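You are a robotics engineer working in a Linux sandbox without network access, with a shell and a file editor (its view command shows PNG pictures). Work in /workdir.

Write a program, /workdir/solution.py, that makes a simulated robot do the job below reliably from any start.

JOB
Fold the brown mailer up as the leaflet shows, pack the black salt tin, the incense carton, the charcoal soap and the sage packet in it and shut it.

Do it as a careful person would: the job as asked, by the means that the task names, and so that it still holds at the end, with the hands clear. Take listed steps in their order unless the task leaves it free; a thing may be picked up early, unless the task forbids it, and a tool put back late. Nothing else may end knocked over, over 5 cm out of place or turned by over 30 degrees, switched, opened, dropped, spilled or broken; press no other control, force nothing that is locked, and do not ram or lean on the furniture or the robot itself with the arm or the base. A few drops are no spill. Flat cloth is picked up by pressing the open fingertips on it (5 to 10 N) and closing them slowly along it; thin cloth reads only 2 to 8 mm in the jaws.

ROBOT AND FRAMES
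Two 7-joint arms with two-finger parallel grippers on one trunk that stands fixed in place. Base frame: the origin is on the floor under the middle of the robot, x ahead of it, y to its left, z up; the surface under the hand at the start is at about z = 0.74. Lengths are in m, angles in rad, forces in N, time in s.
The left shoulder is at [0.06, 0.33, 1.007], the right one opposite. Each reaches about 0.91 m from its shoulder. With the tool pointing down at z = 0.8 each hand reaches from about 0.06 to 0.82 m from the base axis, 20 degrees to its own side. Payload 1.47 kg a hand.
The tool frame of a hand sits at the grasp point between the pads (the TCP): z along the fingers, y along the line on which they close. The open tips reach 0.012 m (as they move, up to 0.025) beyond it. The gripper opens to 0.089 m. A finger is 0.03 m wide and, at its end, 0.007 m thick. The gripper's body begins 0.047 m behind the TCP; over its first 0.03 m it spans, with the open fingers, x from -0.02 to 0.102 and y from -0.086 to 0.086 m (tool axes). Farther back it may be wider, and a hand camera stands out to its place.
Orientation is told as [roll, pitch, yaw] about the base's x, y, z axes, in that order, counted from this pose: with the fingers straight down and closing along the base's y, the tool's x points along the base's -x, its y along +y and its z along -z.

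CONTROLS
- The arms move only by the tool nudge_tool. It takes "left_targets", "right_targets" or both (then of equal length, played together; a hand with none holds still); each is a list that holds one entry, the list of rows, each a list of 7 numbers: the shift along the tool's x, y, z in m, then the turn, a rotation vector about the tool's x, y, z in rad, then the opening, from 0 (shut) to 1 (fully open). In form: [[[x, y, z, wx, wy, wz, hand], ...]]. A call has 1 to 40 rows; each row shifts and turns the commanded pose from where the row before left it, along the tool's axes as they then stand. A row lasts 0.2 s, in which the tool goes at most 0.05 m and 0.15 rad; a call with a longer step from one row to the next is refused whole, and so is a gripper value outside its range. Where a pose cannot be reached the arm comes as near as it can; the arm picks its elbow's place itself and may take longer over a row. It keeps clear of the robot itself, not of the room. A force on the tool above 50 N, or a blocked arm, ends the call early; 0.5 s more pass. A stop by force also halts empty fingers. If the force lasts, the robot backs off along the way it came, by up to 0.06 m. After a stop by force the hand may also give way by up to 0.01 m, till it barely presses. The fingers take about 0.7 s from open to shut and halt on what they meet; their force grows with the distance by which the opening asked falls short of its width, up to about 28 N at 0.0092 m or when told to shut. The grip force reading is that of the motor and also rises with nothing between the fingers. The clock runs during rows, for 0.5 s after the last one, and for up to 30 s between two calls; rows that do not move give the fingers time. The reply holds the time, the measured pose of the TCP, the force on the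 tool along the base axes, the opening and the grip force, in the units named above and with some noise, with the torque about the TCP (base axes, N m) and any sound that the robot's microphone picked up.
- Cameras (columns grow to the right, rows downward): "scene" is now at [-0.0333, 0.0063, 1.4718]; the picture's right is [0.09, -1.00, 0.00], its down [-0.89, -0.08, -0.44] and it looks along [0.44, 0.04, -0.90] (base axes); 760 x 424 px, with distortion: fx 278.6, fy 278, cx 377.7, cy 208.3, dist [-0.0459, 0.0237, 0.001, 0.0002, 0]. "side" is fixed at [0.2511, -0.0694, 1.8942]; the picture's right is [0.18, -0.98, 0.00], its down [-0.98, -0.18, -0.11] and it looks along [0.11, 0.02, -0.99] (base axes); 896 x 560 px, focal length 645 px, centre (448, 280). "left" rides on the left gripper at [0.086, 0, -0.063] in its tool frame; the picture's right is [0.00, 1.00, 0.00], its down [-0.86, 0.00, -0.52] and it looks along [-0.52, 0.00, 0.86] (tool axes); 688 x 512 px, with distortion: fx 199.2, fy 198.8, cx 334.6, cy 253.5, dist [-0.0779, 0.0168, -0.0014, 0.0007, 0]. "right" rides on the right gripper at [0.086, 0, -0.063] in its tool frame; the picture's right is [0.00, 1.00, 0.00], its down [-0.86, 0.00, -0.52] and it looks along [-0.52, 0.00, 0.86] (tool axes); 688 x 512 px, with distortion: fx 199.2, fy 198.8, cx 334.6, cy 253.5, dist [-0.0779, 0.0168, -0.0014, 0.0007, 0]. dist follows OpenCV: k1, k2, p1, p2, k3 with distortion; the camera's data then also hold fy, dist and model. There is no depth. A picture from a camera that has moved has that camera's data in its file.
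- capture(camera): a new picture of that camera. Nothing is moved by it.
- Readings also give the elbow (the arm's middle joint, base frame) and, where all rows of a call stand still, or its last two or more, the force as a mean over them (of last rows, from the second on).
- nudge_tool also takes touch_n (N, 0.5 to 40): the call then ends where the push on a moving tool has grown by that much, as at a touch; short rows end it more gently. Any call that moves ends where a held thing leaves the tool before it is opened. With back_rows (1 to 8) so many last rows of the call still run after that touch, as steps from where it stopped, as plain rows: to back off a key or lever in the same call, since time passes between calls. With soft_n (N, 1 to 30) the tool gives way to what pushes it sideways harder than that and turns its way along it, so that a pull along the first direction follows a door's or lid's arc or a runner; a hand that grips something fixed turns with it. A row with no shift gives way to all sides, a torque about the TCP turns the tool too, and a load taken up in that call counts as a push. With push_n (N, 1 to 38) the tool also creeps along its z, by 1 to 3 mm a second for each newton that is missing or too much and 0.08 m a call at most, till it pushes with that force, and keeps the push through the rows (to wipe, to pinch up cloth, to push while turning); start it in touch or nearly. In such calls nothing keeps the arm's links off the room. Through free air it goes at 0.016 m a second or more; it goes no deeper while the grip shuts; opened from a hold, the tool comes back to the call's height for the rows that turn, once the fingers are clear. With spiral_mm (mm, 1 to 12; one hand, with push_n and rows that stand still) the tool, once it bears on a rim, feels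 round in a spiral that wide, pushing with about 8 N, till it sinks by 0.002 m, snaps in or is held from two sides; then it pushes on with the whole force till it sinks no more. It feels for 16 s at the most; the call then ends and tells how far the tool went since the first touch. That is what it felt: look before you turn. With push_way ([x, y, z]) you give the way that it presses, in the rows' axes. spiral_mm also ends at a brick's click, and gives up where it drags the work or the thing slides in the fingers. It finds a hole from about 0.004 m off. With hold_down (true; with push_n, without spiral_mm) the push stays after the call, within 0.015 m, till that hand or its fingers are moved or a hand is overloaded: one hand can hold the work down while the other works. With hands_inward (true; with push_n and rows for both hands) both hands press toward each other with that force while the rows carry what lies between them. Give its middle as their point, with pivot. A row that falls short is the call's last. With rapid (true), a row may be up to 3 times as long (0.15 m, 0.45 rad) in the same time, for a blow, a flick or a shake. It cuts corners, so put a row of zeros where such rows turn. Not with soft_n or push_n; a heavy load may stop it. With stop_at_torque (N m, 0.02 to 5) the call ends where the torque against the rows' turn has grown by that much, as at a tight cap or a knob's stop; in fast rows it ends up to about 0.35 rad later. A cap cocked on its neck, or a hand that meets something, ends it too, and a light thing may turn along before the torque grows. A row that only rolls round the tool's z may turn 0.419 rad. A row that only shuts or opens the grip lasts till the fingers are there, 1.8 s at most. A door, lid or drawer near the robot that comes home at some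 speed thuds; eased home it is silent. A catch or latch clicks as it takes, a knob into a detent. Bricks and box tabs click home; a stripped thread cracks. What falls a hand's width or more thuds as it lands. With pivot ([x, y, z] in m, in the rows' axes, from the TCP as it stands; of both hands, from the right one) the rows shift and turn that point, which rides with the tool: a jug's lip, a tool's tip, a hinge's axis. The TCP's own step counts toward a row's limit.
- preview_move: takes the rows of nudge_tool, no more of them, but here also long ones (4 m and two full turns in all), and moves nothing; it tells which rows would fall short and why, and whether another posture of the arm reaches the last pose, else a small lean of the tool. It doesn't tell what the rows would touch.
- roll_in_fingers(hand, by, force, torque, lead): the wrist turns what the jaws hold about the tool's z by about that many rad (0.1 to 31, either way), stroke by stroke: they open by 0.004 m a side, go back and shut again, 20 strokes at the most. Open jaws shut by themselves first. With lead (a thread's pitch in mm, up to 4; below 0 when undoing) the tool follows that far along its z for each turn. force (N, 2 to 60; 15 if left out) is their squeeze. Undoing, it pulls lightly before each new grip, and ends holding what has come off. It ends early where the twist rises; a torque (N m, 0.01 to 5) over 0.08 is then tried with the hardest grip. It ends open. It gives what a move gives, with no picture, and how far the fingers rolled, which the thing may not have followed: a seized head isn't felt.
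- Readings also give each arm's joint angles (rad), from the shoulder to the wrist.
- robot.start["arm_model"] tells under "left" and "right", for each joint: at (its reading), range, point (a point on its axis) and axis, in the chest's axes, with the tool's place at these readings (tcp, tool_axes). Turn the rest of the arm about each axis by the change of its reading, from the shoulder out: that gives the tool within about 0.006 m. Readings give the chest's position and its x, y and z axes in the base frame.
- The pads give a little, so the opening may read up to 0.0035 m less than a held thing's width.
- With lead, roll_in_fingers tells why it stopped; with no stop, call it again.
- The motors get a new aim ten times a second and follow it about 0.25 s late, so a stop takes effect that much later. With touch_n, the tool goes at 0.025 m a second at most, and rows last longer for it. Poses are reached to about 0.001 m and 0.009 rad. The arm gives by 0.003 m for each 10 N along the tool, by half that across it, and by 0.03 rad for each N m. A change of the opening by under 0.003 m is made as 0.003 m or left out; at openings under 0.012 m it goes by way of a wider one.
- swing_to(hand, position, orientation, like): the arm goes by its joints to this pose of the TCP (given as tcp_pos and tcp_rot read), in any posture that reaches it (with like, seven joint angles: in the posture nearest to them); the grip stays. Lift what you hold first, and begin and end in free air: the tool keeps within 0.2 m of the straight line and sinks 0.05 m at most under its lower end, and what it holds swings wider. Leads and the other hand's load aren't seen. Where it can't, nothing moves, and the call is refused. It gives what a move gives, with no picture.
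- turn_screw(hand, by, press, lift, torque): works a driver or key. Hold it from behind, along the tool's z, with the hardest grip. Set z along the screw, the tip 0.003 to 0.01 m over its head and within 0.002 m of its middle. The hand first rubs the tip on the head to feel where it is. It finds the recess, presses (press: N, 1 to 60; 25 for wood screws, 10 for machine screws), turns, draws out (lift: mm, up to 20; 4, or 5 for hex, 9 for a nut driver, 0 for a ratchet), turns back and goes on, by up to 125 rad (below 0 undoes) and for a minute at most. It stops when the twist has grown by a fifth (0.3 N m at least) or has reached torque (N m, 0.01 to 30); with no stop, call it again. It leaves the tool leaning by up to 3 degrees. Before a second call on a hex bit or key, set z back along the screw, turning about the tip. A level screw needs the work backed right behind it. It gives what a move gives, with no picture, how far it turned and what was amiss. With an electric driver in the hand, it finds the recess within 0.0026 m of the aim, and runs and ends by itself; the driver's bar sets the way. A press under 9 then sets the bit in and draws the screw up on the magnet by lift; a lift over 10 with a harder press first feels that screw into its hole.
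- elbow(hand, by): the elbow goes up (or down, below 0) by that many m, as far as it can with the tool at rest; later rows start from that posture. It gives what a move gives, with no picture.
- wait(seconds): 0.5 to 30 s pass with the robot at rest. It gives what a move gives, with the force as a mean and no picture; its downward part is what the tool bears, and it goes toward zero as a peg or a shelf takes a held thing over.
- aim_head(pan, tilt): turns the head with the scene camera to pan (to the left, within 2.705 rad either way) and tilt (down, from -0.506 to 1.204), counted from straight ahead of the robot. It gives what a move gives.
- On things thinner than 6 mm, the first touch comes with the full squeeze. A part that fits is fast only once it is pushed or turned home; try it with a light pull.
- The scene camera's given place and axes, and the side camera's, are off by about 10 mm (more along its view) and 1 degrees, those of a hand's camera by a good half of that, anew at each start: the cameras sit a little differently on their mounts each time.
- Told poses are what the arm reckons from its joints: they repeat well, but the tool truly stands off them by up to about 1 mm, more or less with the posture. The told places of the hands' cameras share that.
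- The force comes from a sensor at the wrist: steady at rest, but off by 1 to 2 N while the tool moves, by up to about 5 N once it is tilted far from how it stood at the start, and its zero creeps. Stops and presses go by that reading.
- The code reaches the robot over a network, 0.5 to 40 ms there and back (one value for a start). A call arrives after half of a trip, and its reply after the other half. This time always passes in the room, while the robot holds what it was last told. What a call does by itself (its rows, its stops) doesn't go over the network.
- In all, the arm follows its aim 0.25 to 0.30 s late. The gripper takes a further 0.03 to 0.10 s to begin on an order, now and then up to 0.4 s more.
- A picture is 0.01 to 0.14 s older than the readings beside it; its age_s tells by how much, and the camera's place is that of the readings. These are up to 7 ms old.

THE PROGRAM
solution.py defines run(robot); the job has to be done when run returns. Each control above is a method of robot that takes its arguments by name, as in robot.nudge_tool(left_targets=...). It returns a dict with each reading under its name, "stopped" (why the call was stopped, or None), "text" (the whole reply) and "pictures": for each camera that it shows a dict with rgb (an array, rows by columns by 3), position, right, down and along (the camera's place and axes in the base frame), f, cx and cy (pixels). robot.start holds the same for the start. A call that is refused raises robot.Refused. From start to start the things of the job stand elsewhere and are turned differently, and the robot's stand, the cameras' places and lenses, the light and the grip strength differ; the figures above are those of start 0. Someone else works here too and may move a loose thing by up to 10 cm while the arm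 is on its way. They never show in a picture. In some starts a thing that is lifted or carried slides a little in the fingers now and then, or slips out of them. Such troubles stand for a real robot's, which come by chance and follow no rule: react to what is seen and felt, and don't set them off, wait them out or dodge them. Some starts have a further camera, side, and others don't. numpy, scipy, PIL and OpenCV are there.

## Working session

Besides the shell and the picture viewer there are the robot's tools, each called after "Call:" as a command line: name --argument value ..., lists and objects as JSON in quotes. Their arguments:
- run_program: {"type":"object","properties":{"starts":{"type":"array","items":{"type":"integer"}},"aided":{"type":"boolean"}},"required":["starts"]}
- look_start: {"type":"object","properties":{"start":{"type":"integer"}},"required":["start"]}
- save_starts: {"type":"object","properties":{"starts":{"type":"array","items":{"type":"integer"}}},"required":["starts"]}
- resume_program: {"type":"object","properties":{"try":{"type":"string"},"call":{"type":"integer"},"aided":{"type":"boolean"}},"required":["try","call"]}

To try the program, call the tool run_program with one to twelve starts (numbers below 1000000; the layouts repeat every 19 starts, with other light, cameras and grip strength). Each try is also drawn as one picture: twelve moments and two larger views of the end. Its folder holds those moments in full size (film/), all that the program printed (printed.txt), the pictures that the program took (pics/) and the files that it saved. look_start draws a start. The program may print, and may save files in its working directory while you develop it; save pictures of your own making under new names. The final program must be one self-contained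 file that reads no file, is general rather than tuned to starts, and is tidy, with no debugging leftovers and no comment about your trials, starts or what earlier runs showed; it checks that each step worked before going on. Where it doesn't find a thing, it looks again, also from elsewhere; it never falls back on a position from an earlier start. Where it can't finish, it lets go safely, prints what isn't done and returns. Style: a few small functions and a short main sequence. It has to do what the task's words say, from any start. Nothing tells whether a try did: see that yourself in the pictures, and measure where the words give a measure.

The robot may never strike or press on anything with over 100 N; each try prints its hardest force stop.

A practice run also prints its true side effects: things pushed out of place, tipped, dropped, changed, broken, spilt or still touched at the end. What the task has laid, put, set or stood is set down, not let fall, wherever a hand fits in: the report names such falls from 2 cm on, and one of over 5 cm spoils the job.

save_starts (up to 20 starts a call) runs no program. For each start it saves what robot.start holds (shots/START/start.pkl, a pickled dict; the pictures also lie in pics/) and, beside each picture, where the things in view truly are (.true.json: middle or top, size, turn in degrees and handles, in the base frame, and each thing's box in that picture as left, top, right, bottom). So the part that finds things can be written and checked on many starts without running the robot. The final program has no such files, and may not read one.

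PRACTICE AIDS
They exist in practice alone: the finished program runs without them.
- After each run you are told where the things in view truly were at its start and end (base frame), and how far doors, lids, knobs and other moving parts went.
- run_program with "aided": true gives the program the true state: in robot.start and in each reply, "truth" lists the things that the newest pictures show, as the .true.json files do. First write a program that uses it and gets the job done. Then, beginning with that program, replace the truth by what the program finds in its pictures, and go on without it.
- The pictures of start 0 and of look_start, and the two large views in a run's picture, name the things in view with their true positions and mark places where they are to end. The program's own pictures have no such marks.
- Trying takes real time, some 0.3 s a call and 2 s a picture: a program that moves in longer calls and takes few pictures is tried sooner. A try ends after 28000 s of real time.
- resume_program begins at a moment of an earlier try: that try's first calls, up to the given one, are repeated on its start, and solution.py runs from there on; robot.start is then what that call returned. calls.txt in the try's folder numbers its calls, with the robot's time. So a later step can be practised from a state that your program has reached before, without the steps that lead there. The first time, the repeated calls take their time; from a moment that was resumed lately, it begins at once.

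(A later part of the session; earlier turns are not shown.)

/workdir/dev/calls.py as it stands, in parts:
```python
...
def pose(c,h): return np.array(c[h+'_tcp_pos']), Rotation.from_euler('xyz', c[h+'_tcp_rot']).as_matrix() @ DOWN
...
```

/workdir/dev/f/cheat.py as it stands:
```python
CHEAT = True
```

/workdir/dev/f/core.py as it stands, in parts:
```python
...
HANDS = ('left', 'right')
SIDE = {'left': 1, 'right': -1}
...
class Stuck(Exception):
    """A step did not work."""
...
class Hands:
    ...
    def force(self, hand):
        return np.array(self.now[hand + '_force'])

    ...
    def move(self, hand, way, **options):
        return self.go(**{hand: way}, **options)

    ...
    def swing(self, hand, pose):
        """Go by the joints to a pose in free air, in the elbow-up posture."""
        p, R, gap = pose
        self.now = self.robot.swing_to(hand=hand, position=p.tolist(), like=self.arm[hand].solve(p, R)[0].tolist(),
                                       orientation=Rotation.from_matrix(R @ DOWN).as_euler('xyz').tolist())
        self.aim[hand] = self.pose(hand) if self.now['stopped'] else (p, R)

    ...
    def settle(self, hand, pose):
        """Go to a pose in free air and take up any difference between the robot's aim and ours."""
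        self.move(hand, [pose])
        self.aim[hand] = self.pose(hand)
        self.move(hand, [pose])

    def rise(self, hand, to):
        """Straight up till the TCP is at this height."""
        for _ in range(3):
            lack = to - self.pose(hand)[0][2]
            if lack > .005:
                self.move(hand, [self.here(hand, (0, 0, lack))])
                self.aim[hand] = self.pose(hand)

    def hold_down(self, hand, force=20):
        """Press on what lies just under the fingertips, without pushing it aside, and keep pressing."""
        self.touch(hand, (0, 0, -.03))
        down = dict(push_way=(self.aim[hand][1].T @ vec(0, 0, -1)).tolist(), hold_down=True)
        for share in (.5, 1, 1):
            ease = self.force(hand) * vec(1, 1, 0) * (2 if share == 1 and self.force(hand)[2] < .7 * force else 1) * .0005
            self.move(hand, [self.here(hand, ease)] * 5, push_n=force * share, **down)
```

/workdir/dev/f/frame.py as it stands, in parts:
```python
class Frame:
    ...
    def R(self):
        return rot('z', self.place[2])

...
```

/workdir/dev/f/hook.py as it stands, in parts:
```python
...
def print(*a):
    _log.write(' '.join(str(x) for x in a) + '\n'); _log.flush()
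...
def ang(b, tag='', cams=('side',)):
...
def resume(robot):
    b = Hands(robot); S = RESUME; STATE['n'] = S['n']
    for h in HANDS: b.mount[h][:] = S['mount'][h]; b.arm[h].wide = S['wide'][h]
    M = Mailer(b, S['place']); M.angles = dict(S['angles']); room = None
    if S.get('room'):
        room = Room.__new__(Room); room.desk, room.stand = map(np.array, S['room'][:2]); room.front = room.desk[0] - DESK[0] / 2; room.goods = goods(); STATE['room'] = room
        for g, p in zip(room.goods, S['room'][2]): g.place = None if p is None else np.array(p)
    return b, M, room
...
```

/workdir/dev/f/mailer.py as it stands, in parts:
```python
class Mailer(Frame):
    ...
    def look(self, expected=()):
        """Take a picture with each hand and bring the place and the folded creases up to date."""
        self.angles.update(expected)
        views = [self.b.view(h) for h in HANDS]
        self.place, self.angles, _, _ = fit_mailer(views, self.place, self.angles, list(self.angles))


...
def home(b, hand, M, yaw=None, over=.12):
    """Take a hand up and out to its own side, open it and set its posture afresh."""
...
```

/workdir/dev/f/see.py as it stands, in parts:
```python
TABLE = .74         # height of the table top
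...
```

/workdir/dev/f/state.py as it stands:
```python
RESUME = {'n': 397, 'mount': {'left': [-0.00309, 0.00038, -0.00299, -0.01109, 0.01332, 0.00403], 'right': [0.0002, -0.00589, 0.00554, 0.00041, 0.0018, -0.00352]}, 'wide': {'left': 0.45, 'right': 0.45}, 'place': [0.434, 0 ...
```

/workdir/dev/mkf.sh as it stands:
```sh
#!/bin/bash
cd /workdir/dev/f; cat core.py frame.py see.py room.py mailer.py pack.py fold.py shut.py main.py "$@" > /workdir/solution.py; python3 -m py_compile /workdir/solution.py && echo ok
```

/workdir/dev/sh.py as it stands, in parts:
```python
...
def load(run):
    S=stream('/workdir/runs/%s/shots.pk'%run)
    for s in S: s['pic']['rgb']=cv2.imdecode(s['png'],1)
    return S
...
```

```bash
cd /workdir; cat dev/sh.py dev/res.py dev/calls.py dev/l.sh; nproc; free -g
```

```text
import sys
from calls import *
def load(run):
    S=stream('/workdir/runs/%s/shots.pk'%run)
    for s in S: s['pic']['rgb']=cv2.imdecode(s['png'],1)
    return S
def looks(run): return [c for c in stream('/workdir/runs/%s/calls.pk'%run) if 'look' in c]
def draw(im,view,place,angles,col,k=1):
    for n,(R,t) in panels(place,angles).items():
        P=view.project(EDGES[n][0]@R.T+t); cv2.polylines(im,[np.round(((P+.5)*k-.5)*16).astype(np.int32)],True,col,1,cv2.LINE_AA,4)
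def tile(ims,n=2):
    ims=list(ims)
    while len(ims)%n: ims.append(np.zeros_like(ims[0]))
    return np.vstack([np.hstack(ims[i:i+n]) for i in range(0,len(ims),n)])
def save(im,p='/workdir/tmp/v.png'): cv2.imwrite(p,im[...,::-1])
if __name__=='__main__':
    ims=[]
    for a in sys.argv[1:]:
        run,ns=a.split(':'); S=load(run)
        for n in ns.split(','):
            for s in S:
                if s['n']==int(n):
                    im=s['pic']['rgb'].copy()
                    if im.shape[:2]!=(512,688): im=cv2.resize(im,(688,512))
                    cv2.putText(im,'%s %s %s'%(run,n,s['hand']),(5,18),0,.6,(255,0,0),2); ims.append(im)
    save(tile(ims,2 if len(ims)<=4 else 3))
"""res.py RUN N [fit] -> dev/f/state.py with the state at the last look up to call N"""
from calls import *
run,n=sys.argv[1],int(sys.argv[2]); L=[c for c in stream('/workdir/runs/%s/calls.pk'%run) if 'look' in c and c['look']<=n]
A={}
for c in L: A.update({k:v for k,v in c['true'][1].items() if abs(v)>2 or k in A})
c=L[-1]; li=lambda x:None if x is None else np.round(x,5).tolist()
fit=len(sys.argv)>3
S=dict(n=n,mount={h:li(m) for h,m in c['mount'].items()},wide={h:float(c.get('wide',{}).get(h,.45)) for h in HANDS},place=li(c['place'] if fit or c['true'][0] is None else c['true'][0]),
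  angles={k:float(v) for k,v in (c['angles'] if fit else {**c['angles'],**A}).items()},room=c.get('room') and (li(c['room'][0]),li(c['room'][1]),[li(p) for p in c['room'][2]]))
open('/workdir/dev/f/state.py','w').write('RESUME = %r\n'%S); print(c['look'],c['who'],S['place'],{k:round(v) for k,v in S['angles'].items()})
import pickle, sys, numpy as np
np.set_printoptions(suppress=True, precision=3, linewidth=220)
src=''.join(open('/workdir/dev/f/%s.py'%f).read() for f in 'core frame see'.split()); exec(src)
def stream(p):
    out=[]
    with open(p,'rb') as f:
        while True:
            try: out.append(pickle.load(f))
            except Exception: return out
def pose(c,h): return np.array(c[h+'_tcp_pos']), Rotation.from_euler('xyz', c[h+'_tcp_rot']).as_matrix() @ DOWN
if __name__=='__main__':
    run,a,b=sys.argv[1],int(sys.argv[2]),int(sys.argv[3]); hands=sys.argv[4] if len(sys.argv)>4 else 'lr'; M=Frame((0,0,0))
    for c in stream('/workdir/runs/%s/calls.pk'%run):
        if 'look' in c:
            if c['true'][0] is not None: M=Frame(c['true'][0])
            if a<=c['look']<=b: print('  look',c['look'],c['true'][0],{k:round(v) for k,v in c['true'][1].items() if abs(v)>2})
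        elif a<=c['n']<=b:
            s='%d %s %s'%(c['n'],c['who'].split('/')[-1],c['call'][:2])
            for h in HANDS:
                if h[0] in hands:
                    g=c[h+'_opening']; s+=' |%s tip%s g%.0f F%s'%(h[0],np.round(M.tip(pose(c,h),g)*1e3,1),g*1e3,np.round(M.R.T@c[h+'_force'],1))
                    if 'j' in hands: s+=' q'+str(np.round(c[h+'_joint angles'],2))
            print(s)
#!/bin/bash
cd /workdir/runs; n=$(ls -d [0-9]* | sort | tail -1 | cut -d_ -f1); for d in ${1:-$n}_*; do echo "== $d"; cut -c1-${W:-200} $d/log.txt | grep -v "${V:-held thing left}" | tail -${T:-200}; done
2
               total        used        free      shared  buff/cache   available
Mem:               3           0           3           0           0           3
Swap:              0           0           0
```

```bash
cd /workdir; ls dev/keep; grep -n "def roll\|def lock\|def side" -A42 dev/fold.py | head -220
```

```text
core.py
e20.py
e21.py
e22.py
fold.py
frame.py
pack.py
see0.py
shut.py
137:def side_up(b, hand, M):
138-    s = SIDE[hand]
139-    b.swing(hand, M.pose((-.02, s * .26, .17), 180, (0, 0), .04))
140-    pry(b, hand, Crease(M, (-.012, s * .1564), (0, s), 180), .0693, 55, 6); st(b, hand)
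141-    at = lambda d, z: M.pose((-.025, s * (.0932 + d), z), 180, (np.interp(d, (0, .1), (-8, 0)), s * 12))
142-    b.move(hand, [at(.16, .03)]); b.settle(hand, at(.142, .004))
143-    way = [at(d, z) for d, z in ((.128, .004), (.122, .013), (.114, .024), (.1, .04), (.08, .06), (.055, .08), (.03, .092), (.005, .098), (-.02, .097))]
144-    b.move(hand, way + way[-1:] * 10, step=.008); ang(b, (hand, OTHER[hand], 'side'), b.force(hand))
145-    b.move(hand, [at(d, z) for d, z in ((.005, .098), (.05, .085), (.12, .06), (.13, .16))], step=.01); ang(b, (hand, OTHER[hand], 'side'), 'free')
146-
147-
148-def hold_floor(b, hand, M):
149-    s = SIDE[hand]
150-    home(b, hand, M, s * 40, over=.17)
151-    b.move(hand, [M.pose((-.01, s * .05, .17))])
152-    hold(b, hand, M, -.003, s * .03, over=.1, yaw=0)
153-
154-
155:def roll_in(b, hand, M):
156-    s = SIDE[hand]
157-    at = lambda d, z, gap, yaw=0: M.pose((-.008, s * (.0932 + d), z), s * yaw, (0, 0), gap, -s)
158-    b.swing(hand, at(.135, .18, .03, 40))
159-    b.settle(hand, at(.135, .06, .03, 40))
160-    b.move(hand, [at(.08, .082, .03, 30), at(.04, .102, .035, 15)], step=.01)
161-    way = [at(d, z, gap) for d, z, gap in ((.01, .112, .04), (-.015, .112, .04), (-.03, .104, .045), (-.038, .09, .045), (-.038, .076, .045), (-.036, .062, .044),
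162-                                           (-.036, .05, .04), (-.036, .037, .039), (-.032, .022, .035), (-.027, .011, .03))]
163-    b.move(hand, way, step=.004); ang(b, ('left', 'right', 'side'), b.force(hand))
164-    print('calls', b.robot.n)
165-    lock(b, hand, M)
166-
167-
168:def lock(b, hand, M):
169-    s = SIDE[hand]
170-    at = lambda d, z, gap, yaw=0: M.pose((-.008, s * (.0932 + d), z), s * yaw, (0, 0), gap, -s)
171-    b.clicks = 0
172-    b.move(hand, [at(.0015 - g, .008 + .15 * g, g) for g in np.arange(.026, .008, -.001)]); ang(b, ('left', 'right', 'side'), '%s %s %s' % (b.force(hand), b.now[hand + '_opening'], b.now[hand + '_gripper_force']))
173-    b.move(hand, [at(-.008, .009, .008)] * 4 + [at(-.0115, .009, .016), at(-.0185, .009, .03)] * 1 + [at(-.0185, .009, .03)] * 3); ang(b, ('left', 'right', 'side'), '%s %s %s' % (b.force(hand), b.now[hand + '_opening'], b.now[hand + '_gripper_force']))
174-    rise(b, hand, M.origin[2] + .11)
175-    b.settle(hand, at(-.004, .08, 0))
176-    b.hold_down(hand, 20); ang(b, ('left', 'right', 'side'), '%s %s %s' % (M.tip(b.pose(hand), 0), b.force(hand), b.clicks))
177-
178-
179-def hold_ears(b, hand, M, push=11):
180-    """Draw the front and back walls upright by the slanted ends of the ears on this side, and keep them so."""
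181-    def at(deg, dz, v=.091):
182-        a = np.radians(deg)
183-        return M.pose((0, SIDE[hand] * v, .0665 * np.cos(a) + dz), OUT[hand], (-2, 0), 2 * (.0503 - .0665 * np.sin(a)))
184-
185-    b.move(hand, [at(18, .1, .07), at(18, .03, .07), at(18, .02)])
186-    b.settle(hand, at(18, .014))
187-    b.touch(hand, (0, 0, -.025), 3)
188-    dz = b.pose(hand)[0][2] - at(18, 0)[0][2]; st(b, hand, dz)
189-    for t in (18, 18, 22, 26, 30, 34, 38, 41):
190-        dz -= np.clip(push - b.force(hand)[2], -5, 6) * .0004
191-        b.move(hand, [at(t, dz)] * 3); ang(b, ('left', 'right', 'side'), '%s %.4f %s %s' % (t, dz, b.force(hand), b.now[hand + '_opening']))
192-    b.move(hand, [b.here(hand)] * 6, push_n=14, hold_down=True); ang(b, ('left', 'right', 'side'), '%s %s' % (b.force(hand), b.now[hand + '_opening']))
```

```bash
cd /workdir; T=40 dev/l.sh 058; T=40 dev/l.sh 057; ls runs/058_start1 runs/058_start1/film; ls runs | tail -30
```

```text
== 058_start1
403 0.008 0.097 [-0.105  0.298  0.6  ] [ 0.434  0.102 -1.   ] back=90.0 front=91.1 ll=19.2 lr=10.9 lw=83.6 lg=-1.1 rbe=84.9 rfe=86.7 rl=18.1 rr=6.5 rw=34.1 rg=-1.1
405 -0.009 0.093 [0.682 1.012 0.4  ]  front=91.7 ll=23.5 lr=14.4 lw=90.4
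407 -0.018 0.083 [0.291 0.505 3.6  ]  back=90.6 ll=35.0 lr=23.1
409 -0.018 0.057 [-0.795 -0.314  4.1  ]  front=91.1 lbe=89.3 lfe=89.3 ll=40.6 lr=79.1 lw=86.2
411 -0.024 0.043 [ 0.31  -0.595  3.2  ]  ll=57.2 lr=80.9 lw=87.1
413 -0.027 0.022 [0.477 1.309 3.   ]  ll=75.5 lr=78.4 lw=88.2
415 -0.027 0.013 [ 0.528 -1.591  1.2  ]  ll=81.6 lr=77.2
417 0.0167  ll=98.6 lr=73.6 lw=89.3
419 0.0092 16.2 [-0.11   0.598  2.4  ]  ll=110.8 lr=69.3 lw=90.0
421 0.0092 17.2 [-7.167  3.775 19.7  ]  
423 open  ll=101.3 lr=67.7 lw=89.2
427 up  back=91.1 front=92.3 lfe=88.0 ll=66.2 lr=45.6 rbe=86.5 rfe=87.8
432 0 [ 0.436  0.102 -1.   ] lbe=87.0 ll=78.0 lw=26.3
== 057_start1
400 [ 0.003 -0.089  0.047] [-0.9  0.9 11.6] [ 0.434  0.102 -1.   ] back=89.4 front=90.7 rbe=84.3 rfe=86.0 rl=18.1 rr=6.5 rw=36.4 rg=-1.1 tuck=10.7
403 [ 0.003 -0.088  0.047] [-1.   1.  11.6]  
406 [ 0.002 -0.088  0.047] [-0.1  1.7  9.3]  
409 [ 0.002 -0.088  0.047] [-0.3  1.4  9.2]  
415 0.008 0.097 [-0.512  0.691  0.1  ]  ll=19.3 lr=11.0 lw=83.4 lg=-1.1
417 -0.009 0.093 [-1.019  1.082  0.7  ]  ll=24.0 lr=14.8 lw=90.4
419 -0.018 0.083 [0.081 1.102 2.8  ]  ll=33.8 lr=22.1
421 -0.019 0.07 [-0.689 -0.612  3.8  ]  lbe=89.4 lfe=89.5 ll=40.7 lr=46.1 lw=88.8
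423 -0.018 0.063 [ 0.809 -0.486  3.4  ]  ll=40.1 lr=63.4 lw=86.7
425 -0.018 0.057 [-0.889 -0.616  3.2  ]  ll=37.4 lr=80.3
427 -0.024 0.043 [ 0.21  -0.596  2.4  ]  lr=97.8 lw=88.5
429 -0.027 0.022 [ 0.324 -1.395  1.9  ]  ll=55.3
431 -0.027 0.011 [-0.884 -0.916  1.4  ]  ll=61.1
433 0.0108  ll=109.2 lr=69.4 lw=89.9
435 open  
443 0  back=88.3 front=89.4 ll=108.3 lr=70.0 rw=36.6
runs/058_start1:
calls.pk
calls.txt
film
film.png
log.txt
pics
printed.txt
shots.pk
solution.py

runs/058_start1/film:
00_569s.png
01_569s.png
02_569s.png
03_599s.png
04_599s.png
05_599s.png
06_599s.png
07_599s.png
08_599s.png
09_607s.png
10_607s.png
11_607s.png
039_start9
040_start9
041_start9
042_start9
043_start9
044_start9
045_start9
046_start9
047_start9
048_start9
049_start19
049_start20
049_start21
049_start24
049_start29
049_start33
049_start35
049_start37
050_start0
050_start1
050_start10
050_start9
051_start0
052_start0
053_start1
054_start1
055_start1
056_start1
057_start1
058_start1
```

View /workdir/start0/pics/000_side.png

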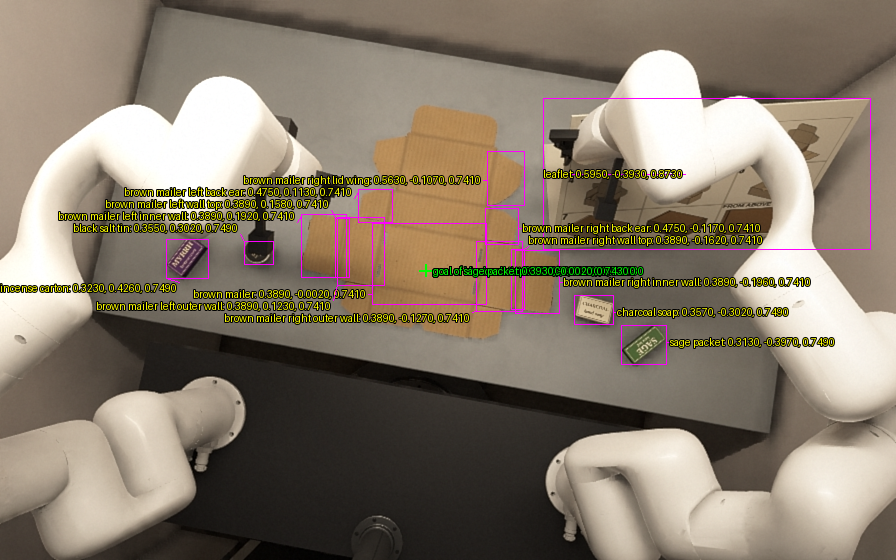

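```bash
cd /workdir; for r in 033 034 035 036 037 038 039; do echo "== $r"; grep -n -i -B4 -A2 "click" runs/${r}_*/log.txt | cut -c1-260 | tail -24; done; T=14 dev/l.sh 050 | tail -16
```

```text
== 033
== 034
== 035
9-[-0.0078  0.0805  0.0125] [-1.3  0.1  5.2] 0.0148 4.7 M [0.396, 0.008, 0.741] -92.0 0 bw=91.1 fw=87.9 lfe=89.5 liw=102.8 low=89.5 lwt=71.3 rbe=72.9 rfe=71.2 rlw=-3.3 rwt=-0.3
10-  #18 nudge: stopped in row 3 (left hand): the held thing left the tool; the commanded pose is now the measured one
11-{'stopped': 'stopped in row 3 (left hand): the held thing left the tool; the commanded pose is now the measured one', 'time': 340.7, 'stopped in row 3 (left hand)': 'the held thing left the tool; the commanded pose is now the measured one'} ['stopped in row
12-[-0.0083  0.0854  0.0103] [0.6 2.  0.3] 0.0099 2.0 M [0.396, 0.008, 0.742] -92.0 0 bw=91.1 fw=87.8 lfe=89.5 liw=100 low=89.7 lwt=79.8 rbe=72.9 rfe=71.1 rlw=-3.3 rwt=-0.3
13:  #22 nudge: heard: click, click
14:{'stopped': None, 'time': 342.3, 'heard': 'click, click'} ['heard: click, click']
15-[-0.0086  0.086   0.0105] [0.6 0.9 0.3] 0.0092 21.9 M [0.396, 0.008, 0.742] -92.0 0 bw=91.1 fw=87.8 lfe=89.5 liw=99.9 low=90 lwt=80.5 rbe=72.8 rfe=71 rlw=-3.3 rwt=-0.3
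16-{'stopped': None, 'time': 343.5} []
== 036
1-frame M [0.396, 0.007, 0.741] -92.0 0 bw=91.1 fw=87.7 lbe=89.5 lfe=89.4 liw=61.5 low=89.1 lwt=98.2 rbe=73 rfe=71.4 rlw=-3.3 rwt=-0.3
2-[0.3 0.5 2.7] 0.0108 6.8 M [0.396, 0.007, 0.741] -92.0 0 bw=91.1 fw=87.8 lbe=89.5 lfe=89.5 liw=109.1 low=89.9 lwt=69.3 rbe=73 rfe=71.4 rlw=-3.4 row=0.3 rwt=-0.3
3-[0.1 1.6 2.9] 0.0092 13.1 M [0.396, 0.007, 0.741] -92.0 0 bw=91.1 fw=87.9 lfe=89.6 liw=108.1 low=90 lwt=72.1 rbe=72.9 rfe=71.2 rlw=-3.3 row=0.3 rwt=-0.3
4:  #11 nudge: heard: click, click
5-[-0.007   0.0905  0.0094] [-4.8  6.3 19.8] 0.0092 23.2 M [0.396, 0.007, 0.741] -92.0 0 bw=91.1 fw=87.9 lfe=89.7 liw=100.6 low=90.1 lwt=79.8 rbe=72.9 rfe=71.2 rlw=-3.3 row=0.3 rwt=-0.3
6-  SHORT right [ 0.3921 -0.0941  0.8534] [-2.1 -0.4 -6.7] [0.332, -0.047, 0.295, 2.459, -0.016, 0.7, 2.239] None
== 037
== 038
== 039
1-frame M [0.395, 0.006, 0.741] -92.0 0 bw=90.6 fw=91.1 lbe=89.5 lfe=89.5 liw=61.7 low=89.2 lwt=97.9 rbe=86.3 rfe=88.1 riw=14.5 rlw=-1.2 row=41 rwt=10
2-[0.4 0.7 1.1] 0.0099 1.0 M [0.396, 0.006, 0.741] -92.0 0 bw=90.6 fw=91.1 lbe=89.6 lfe=89.6 liw=108.1 low=89.9 lwt=71.7 rbe=86.4 rfe=88.3 riw=14.5 rlw=-1.2 row=41 rwt=10
3-[-0.1  0.1 -0.2] 0.0295 0.1 M [0.396, 0.006, 0.742] -92.0 0 bw=90.6 fw=91.1 lfe=89.5 liw=106.2 low=89.8 lwt=72.9 rbe=86.4 rfe=88.2 riw=14.4 rlw=-1.2 row=41 rwt=10
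4:  #14 nudge: heard: click, click
5-[-0.0073  0.0877  0.0656] [ 0.7 -0.3 19.7] 2 M [0.396, 0.006, 0.741] -92.0 0 bw=90.6 fw=91.1 lfe=90 liw=93 llw=-0.8 low=90.4 lwt=87.4 rbe=86.4 rfe=88.2 riw=14.4 row=41 rwt=10
6-  SHORT right [ 0.391  -0.0842  0.9031] [-1.  -1.5 -6.8] [0.326, -0.134, 0.318, 2.386, 0.026, 0.852, 2.236] None
--
9-[0.6 1.1 1.1] M [0.398, 0.007, 0.741] -91.0 0 bw=90 fw=90.6 lfe=90 liw=86.7 llw=-0.8 low=90.4 lwt=93.5 rbe=89.5 rfe=89.5 riw=62.8 row=89.1 rwt=98.1
10-calls 35
11-[-3.   1.8  6.7] 0.0112 6.0 M [0.397, 0.007, 0.741] -91.0 0 bw=90 fw=90.6 lfe=90 liw=86.7 llw=-0.8 low=90.4 lwt=93.5 rbe=89.5 rfe=89.5 riw=109 row=89.9 rwt=69.5
12-[-0.1 -0.4  0.1] 0.03 0.1 M [0.397, 0.007, 0.741] -91.0 0 bw=90 fw=90.6 lbe=90 lfe=90 liw=86.7 llw=-0.8 low=90.4 lwt=93.6 rbe=89.5 rfe=89.5 riw=101.1 row=89.7 rwt=78.1
13:  #47 nudge: heard: click, click
14-[-0.0082 -0.0886  0.0658] [-1.6 -1.4 20.2] 2 M [0.397, 0.007, 0.741] -91.0 0 bw=90 fw=90.6 lbe=90 lfe=90 liw=86.7 llw=-0.8 low=90.4 lwt=93.6 rbe=90 rfe=90 riw=91.6 row=90.4 rwt=87.7
15-  SHORT left [0.3869 0.0964 0.8987] [ -3.7   2.1 -11.9] [0.45, -0.138, 0.164, 2.398, 0.038, 0.878, -2.592] None
  #80 make_room/slide: stopped in row 33 (left hand): the force on the tool passed its limit at 50 N (the readings are from after the stop); the commanded pose is now the me
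== 050_start9
221 fold_up/back_ear e[-0.3 -0.8 -0. ] back=72/72
232 fold_up/front_ear e[-0.1 -0.8 -0. ] front=75/75
247 fold_up/hold e[-0.5  0.8 -0.2] lbe=81/85 lfe=83/83
258 fold_up/back_ear e[-0.6  0.9 -0.2] lbe=81/89
269 fold_up/front_ear e[-0.6  0.8 -0.3] lbe=81/87
287 fold_up/side_up/hold e[ 0.2 -0.7  0.1] lid=3/9 rbe=82/85
321 fold_up/side_up e[-0.4  0.9 -0.1] lbe=81/93 ll=16/28 lr=10/2 lw=47/46
335 fold_up/side_up/hold e[-0.8  1.4 -0.1] lfe=83/26 ll=15/20 rbe=82/82
366 fold_up/side_up e[-0.4 -2.6  0.1] lfe=83/62 ll=15/25 lr=10/5 rl=17/35 rr=9/-1 rw=47/47
    cheat
382 fold_up/hold_ears e[-0.9  0.2 -0.2] back=90/90 front=91/92 lid=-1/-0 rbe=84/74 rfe=85/65 rw=32/13 tuck=11/10
  #395 roll_in/hold_down/touch: heard: click, click
404 fold_up e[-0.2  3.7 -0.4] lfe=90/76 lr=92/104 lw=90/96
    cheat
```

```bash
cd /workdir; dev/py - <<'E'
from sh import *
S=load('058_start1')
for t in S[-1]['truth']:
    if 'left' in t['name'] or t['name']=='brown mailer': print(t)
E
dev/py dev/calls.py 050_start9 384 410 l; dev/py dev/calls.py 057_start1 430 445 l
```

```text
{'name': 'brown mailer', 'centre': [0.436, 0.102, 0.741], 'size': [0.186, 0.113, 0.003], 'yaw': -91.0, 'tilt': 0, 'foot_top_z': [0.74, 0.743]}
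{'name': 'brown mailer left inner wall', 'centre': [0.438, 0.225, 0.789], 'handles': [[0.438, 0.204, 0.798]], 'moves': 'turns', 'axis': [1.0, -0.02, 0.0], 'pivot': [0.439, 0.254, 0.776], 'now': 78.0, 'shut_open': [90.0, 0.0]}
{'name': 'brown mailer left front ear', 'centre': [0.407, 0.194, 0.771], 'handles': [[0.427, 0.194, 0.766]], 'moves': 'turns', 'axis': [-0.04, 0.0, -1.0], 'pivot': [0.382, 0.194, 0.774], 'now': 88.1, 'shut_open': [90.0, 0.0]}
{'name': 'brown mailer left back ear', 'centre': [0.468, 0.193, 0.771], 'handles': [[0.449, 0.194, 0.767]], 'moves': 'turns', 'axis': [-0.02, 0.0, 1.0], 'pivot': [0.493, 0.191, 0.774], 'now': 87.0, 'shut_open': [90.0, 0.0]}
{'name': 'brown mailer left outer wall', 'centre': [0.438, 0.224, 0.756], 'moves': 'turns', 'axis': [1.0, -0.02, 0.0], 'pivot': [0.438, 0.196, 0.741], 'now': 26.3, 'shut_open': [90.0, 0.0]}
{'name': 'brown mailer left lid wing', 'centre': [0.495, 0.206, 0.86], 'handles': [[0.496, 0.229, 0.871]], 'moves': 'turns', 'axis': [0.03, 0.0, 1.0], 'pivot': [0.494, 0.183, 0.858], 'now': -1.1, 'shut_open': [90.0, 0.0]}
384 swing sw |l tip[-17.  240.  192.5] g89 F[-0.1  0.6 -0.4]
385 settle nu |l tip[-17.9 240.   60.1] g30 F[0.1 0.6 0. ]
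386 settle nu |l tip[-17.3 240.   59.9] g30 F[ 0.1  0.6 -0.5]
387 roll_in nu |l tip[-12.9 150.4 102.8] g36 F[-0.   0.9 -0.5]
388 roll_in nu |l tip[-8.4 77.1 34.1] g37 F[-0.7 -0.4  0.8]
389 roll_in nu |l tip[-8.9 81.2 11.4] g30 F[-0.6 -0.7  0.6]
390 roll_in nu |l tip[-7.8 90.4  9.3] g9 F[ 0.3  1.  -0.3]
391 roll_in nu |l tip[-8.3 89.9  9.3] g30 F[ 0.1  0.6 -0.5]
392 rise nu |l tip[-9.2 90.1 85.4] g30 F[-0.   0.7 -0.3]
393 settle nu |l tip[-7.8 89.1 79. ] g0 F[-0.   0.5 -0.3]
394 settle nu |l tip[-8.3 89.4 80.1] g0 F[-0.   0.5 -0.6]
395 touch nu |l tip[-9.  89.5 67. ] g0 F[0.2 1.  0. ]
396 hold_down nu |l tip[-7.7 88.7 66.4] g0 F[-4.2  0.9 10.9]
397 hold_down nu |l tip[-7.8 88.2 65.3] g0 F[-1.9  1.6 21. ]
398 hold_down nu |l tip[-7.8 88.3 65.4] g0 F[ 0.1  1.1 20.1]
399 rise nu |l tip[-7.8 88.2 65.3] g0 F[-0.3  1.2 20.1]
400 rise nu |l tip[-7.8 88.2 65.3] g0 F[-0.4  1.2 20.6]
401 home nu |l tip[-7.8 88.2 65.3] g0 F[-0.2  1.5 20. ]
402 swing sw |l tip[-7.8 88.3 65.3] g0 F[-0.3  0.2 20. ]
  look 404 [ 0.395  0.033 -1.   ] {'left rim': 92, 'left lining': 89, 'left wall': 90, 'left front ear': 90, 'left back ear': 90, 'front': 90, 'back': 89, 'tuck': 9}
406 swing sw |l tip[-7.8 88.4 65.3] g0 F[-0.3  0.3 19.9]
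407 settle nu |l tip[-7.8 88.4 65.3] g0 F[-0.8  0.2 20.6]
408 settle nu |l tip[-7.8 88.4 65.3] g0 F[-0.2  0.2 20. ]
409 roll_in nu |l tip[-7.8 88.4 65.3] g0 F[-0.2  0.2 20.1]
410 roll_in nu |l tip[-7.8 88.4 65.3] g0 F[-0.3  0.4 20.1]
430 roll_in nu |l tip[426.9 183.2  11.5] g31 F[-0.9 -0.9  1.4]
432 roll_in nu |l tip[427.6 190.9  12.2] g11 F[-0.8 -1.6  6.2]
434 roll_in nu |l tip[427.1 191.9   9.8] g30 F[-0.4  0.2 -0.3]
436 rise nu |l tip[426.8 191.7  84.4] g30 F[-0.2 -0.2 -0.4]
437 settle nu |l tip[427.3 191.6  80.4] g0 F[-0.3 -0.2 -0.2]
438 settle nu |l tip[427.9 190.9  80.3] g0 F[-0.3 -0.3 -0.5]
439 touch nu |l tip[428.4 190.7  68.2] g0 F[-0.2  0.3  0.8]
440 hold_down nu |l tip[428.7 190.5  67.8] g0 F[-2.2  0.5  8.1]
441 hold_down nu |l tip[428.7 190.5  67.7] g0 F[-3.4  1.7 19.2]
442 hold_down nu |l tip[428.8 190.6  67.7] g0 F[-2.6  0.8 20.2]
```

```bash
cd /workdir
cat > dev/f/e.py <<'E'
def roll_in(b, hand, M):
    s = SIDE[hand]

    def at(d, z, gap, yaw=0):
        return M.pose((-.008, s * (.0932 + d), z), s * yaw, (0, 0), gap, -s)

    def say(t): ang(b, '%s g%.1f %.0fN %s c%d' % (t, b.now[hand + '_opening'] * 1e3, b.now[hand + '_gripper_force'], M.R.T @ b.force(hand), b.clicks), (hand,))
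    b.swing(hand, at(.135, .18, .03, 40))
    b.settle(hand, at(.135, .06, .03, 40))
    b.move(hand, [at(.08, .075, .03, 30), at(.04, .095, .03, 15)], step=.01)
    b.clicks = 0
    b.move(hand, [at(d, z, .03) for d, z in ((.008, .097), (-.009, .093), (-.016, .083))], step=.004); say('over')
    for d, z, g in ((-.016, .07, .03), (-.016, .058, .03), (-.015, .058, .018), (-.015, .053, .018), (-.015, .047, .018), (-.015, .032, .018)):
        b.move(hand, [at(d, z, g)] * 2, step=.004); say((d, z, g))
    b.move(hand, [at(.0015 - g, .032, g) for g in (.016, .012)] + [at(-.0049, .032, .003)] * 5); say('pinch')
    for z in (.022, .012, .004):
        b.move(hand, [at(-.0049, z, .003)], step=.002); say(z)
    b.move(hand, [at(-.0049, .012, .003)] + [at(-.0185, .012, .03)] * 4); say('open')
    b.rise(hand, TABLE + .11)
    b.settle(hand, at(-.004, .08, 0)); say('up')
    b.hold_down(hand, 20); say('pressed')
    if not b.clicks:
        raise Stuck(f'the {hand} wall did not lock')
    M.angles.update({name: 90 for name in ('front', 'back', *(f'{hand} {p}' for p in ('wall', 'rim', 'lining', 'front ear', 'back ear')))})


def run(robot):
    b, M, room = resume(robot)
    roll_in(b, 'left', M)
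    home(b, 'right', M, over=.17)
    M.look()
    roll_in(b, 'right', M)
    for hand in HANDS:
        home(b, hand, M, over=.17)
    M.look()
E
cat dev/f/state.py | cut -c1-400; dev/mkf.sh hook.py cheat.py state.py e.py
```

```text
RESUME = {'n': 397, 'mount': {'left': [-0.00309, 0.00038, -0.00299, -0.01109, 0.01332, 0.00403], 'right': [0.0002, -0.00589, 0.00554, 0.00041, 0.0018, -0.00352]}, 'wide': {'left': 0.45, 'right': 0.45}, 'place': [0.434, 0.102, -1.0], 'angles': {'front': 90.7, 'left front ear': 82.0, 'right front ear': 85.7, 'tuck': 10.7, 'back': 89.5, 'lid': -0.6, 'left back ear': 81.0, 'right back ear': 83.9, 'lef
ok
```

Call:
resume_program --try "050_start1" --call 397 --aided true

```text
start 1: the program crashed; ended at 609 s after 37 calls; force stops 0; side effects: order box right front ear is still touched; order box right back ear is still touched; order box left inner is still touched; order box right dust is still touched; picture: runs/059_start1/film.png
truly, at the start (base frame, m): brown mailer middle [0.419, -0.018, 0.741], turned -98.0 degrees; black salt tin middle [0.571, 0.159, 0.749], turned 100.0 degrees; brown mailer inside top [0.423, -0.019, 0.743], turned -98.0 degrees; incense carton middle [0.728, 0.147, 0.749], turned 42.0 degrees; charcoal soap middle [0.416, -0.448, 0.749], turned 25.0 degrees; sage packet middle [0.523, -0.347, 0.749], turned 99.0 degrees; brown mailer left lid wing middle [0.606, 0.063, 0.741], turned to 0.0 degrees (shut 90.0, open 0.0); brown mailer right inner wall middle [0.393, -0.21, 0.741], turned to 0.0 degrees (shut 90.0, open 0.0); brown mailer left back ear middle [0.52, 0.084, 0.741], turned to 0.0 degrees (shut 90.0, open 0.0); brown mailer right wall top middle [0.397, -0.177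, 0.741], turned to 0.0 degrees (shut 90.0, open 0.0); brown mailer left inner wall middle [0.445, 0.174, 0.741], turned to 0.0 degrees (shut 90.0, open 0.0); brown mailer left wall top middle [0.44, 0.14, 0.741], turned to 0.0 degrees (shut 90.0, open 0.0); leaflet middle [0.716, -0.421, 0.873], turned -91.0 degrees; brown mailer right back ear middle [0.489, -0.144, 0.741], turned to 0.0 degrees (shut 90.0, open 0.0); brown mailer left outer wall middle [0.435, 0.106, 0.741], turned to -0.0 degrees (shut 90.0, open 0.0); brown mailer right outer wall middle [0.402, -0.142, 0.741], turned to -0.0 degrees (shut 90.0, open 0.0)
truly, at the end (base frame, m): brown mailer middle [0.433, 0.105, 0.741], turned -90.0 degrees; black salt tin middle [0.605, 0.272, 0.75], turned 109.0 degrees; brown mailer inside top [0.437, 0.105, 0.743], turned -90.0 degrees; incense carton middle [0.68, 0.319, 0.749], turned 42.0 degrees; charcoal soap middle [0.416, -0.448, 0.749], turned 25.0 degrees; sage packet middle [0.523, -0.347, 0.749], turned 99.0 degrees; brown mailer left inner wall middle [0.434, 0.204, 0.802], turned to 49.5 degrees (shut 90.0, open 0.0); brown mailer right back ear middle [0.464, 0.013, 0.771], turned to 85.4 degrees (shut 90.0, open 0.0); brown mailer right front ear middle [0.402, 0.014, 0.771], turned to 86.8 degrees (shut 90.0, open 0.0); brown mailer left wall top middle [0.434, 0.236, 0.794], turned to 68.4 degrees (shut 90.0, open 0.0); brown mailer right outer wall middle [0.433, -0.014, 0.759], turned to 34.1 degrees (shut 90.0, open 0.0); brown mailer left front ear middle [0.403, 0.196, 0.771], turned to 87.8 degrees (shut 90.0, open 0.0); brown mailer right wall top middle [0.433, -0.043, 0.779], turned to 6.5 degrees (shut 90.0, open 0.0); brown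 mailer left outer wall middle [0.434, 0.218, 0.766], turned to 52.0 degrees (shut 90.0, open 0.0); brown mailer left back ear middle [0.465, 0.196, 0.771], turned to 87.1 degrees (shut 90.0, open 0.0); brown mailer left lid wing middle [0.492, 0.21, 0.86], turned to -1.1 degrees (shut 90.0, open 0.0)
truly, parts that move: brown mailer left lid wing turns from 90 (shut) to 0 (open) degrees: 0 at the start, -1.1 to 0 on the way, -1.1 at the end; brown mailer right inner wall turns from 90 (shut) to 0 (open) degrees: 0 at the start, 0 to 18.1 on the way, 18.1 at the end; brown mailer left back ear turns from 90 (shut) to 0 (open) degrees: 0 at the start, 0 to 89.6 on the way, 87.1 at the end; brown mailer right wall top turns from 90 (shut) to 0 (open) degrees: 0 at the start, 0 to 6.5 on the way, 6.5 at the end; brown mailer left inner wall turns from 90 (shut) to 0 (open) degrees: 0 at the start, 0 to 64.7 on the way, 49.5 at the end; brown mailer left wall top turns from 90 (shut) to 0 (open) degrees: 0 at the start, 0 to 99 on the way, 68.4 at the end; brown mailer right back ear turns from 90 (shut) to 0 (open) degrees: 0 at the start, 0 to 85.5 on the way, 85.4 at the end; brown mailer left outer wall turns from 90 (shut) to 0 (open) degrees: -0 at the start, -0 to 90.4 on the way, 52 at the end
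Traceback (most recent call last):
  File "solution.py", line 1161, in run
    roll_in(b, 'left', M)
    ~~~~~~~^^^^^^^^^^^^^^
  File "solution.py", line 1155, in roll_in
    raise Stuck(f'the {hand} wall did not lock')
<run_path>.Stuck: the left wall did not lock
```

```bash
cd /workdir; dev/l.sh
```

```text
== 059_start1
403 over g29.7 0N [0.679 1.212 3.2  ] c0 [ 0.434  0.102 -1.   ] back=90.0 front=91.7 ll=34.2 lr=22.7 lw=90.4 lg=-1.1 rbe=85.1 rfe=86.9 rl=18.1 rr=6.5 rw=34.1 rg=-1.1
405 (-0.016, 0.07, 0.03) g29.9 1N [-0.386 -0.807  3.9  ] c0  back=90.6 lbe=89.3 lfe=89.4 ll=41.3 lr=47.8 lw=87.3
407 (-0.016, 0.058, 0.03) g29.9 0N [-0.996 -0.217  4.   ] c0  front=91.1 ll=40.5 lr=77.2 lw=86.1
409 (-0.015, 0.058, 0.018) g18.0 0N [0.788 0.714 4.2  ] c0  ll=37.1 lr=84.8 lw=88.8
411 (-0.015, 0.053, 0.018) g18.7 2N [ 0.403 -0.193  1.4  ] c0  ll=33.0 lr=97.1 lw=89.9
413 (-0.015, 0.047, 0.018) g18.5 2N [-0.774 -1.514  6.1  ] c0  ll=46.5 lr=99.0
415 (-0.015, 0.032, 0.018) g19.6 3N [-0.355 -2.607  7.2  ] c0  ll=61.1
417 pinch g18.7 22N [-1.123 -4.42   9.6  ] c0  ll=63.8 lr=97.5 lw=89.1
419 0.022 g18.7 21N [-10.49   -0.683  30.8  ] c0  
421 0.012 g20.9 21N [-8.692 -0.552 36.2  ] c0  
423 0.004 g23.1 22N [-6.947 -3.122 37.1  ] c0  
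425 open g31.7 3N [ 1.303 -5.878  5.9  ] c0  
429 up g0.0 17N [-0.095 -0.302  0.2  ] c0 [0.433 0.106 0.   ] lbe=87.1 lfe=87.8 ll=41.2 lr=67.9 lw=52.3
434 pressed g0.0 16N [ 0.8    0.014 20.3  ] c0  ll=49.5
```

```bash
cd /workdir; python3 - <<'E'
s=open('dev/f/e.py').read()
a=s.index("    for d, z, g in ((-.016"); b=s.index("    b.rise(hand, TABLE + .11)")
s=s[:a]+'''    b.move(hand, [at(*p) for p in ((-.016, .07, .03), (-.016, .058, .03), (-.015, .058, .018), (-.015, .058, .018), (-.015, .051, .018), (-.015, .051, .018))], step=.004); say('rim')
    b.move(hand, [at(*p) for p in ((-.024, .043, .028), (-.028, .022, .032), (-.028, .008, .032))], step=.004); say('low')
    b.move(hand, [at(.0015 - g, .016 - .25 * g, g) for g in np.arange(.03, .011, -.002)]); say('closing')
    b.move(hand, [at(-.0049, .014, .003)] * 5); say('pinch')
    b.move(hand, [at(-.0049, .010, .003)], step=.002); say('drag')
    b.move(hand, [at(-.0115, .012, .016)] + [at(-.0185, .012, .03)] * 4); say('open')
'''+s[b:]
open('dev/f/e.py','w').write(s)
E
dev/mkf.sh hook.py cheat.py state.py e.py
```

```text
ok
```

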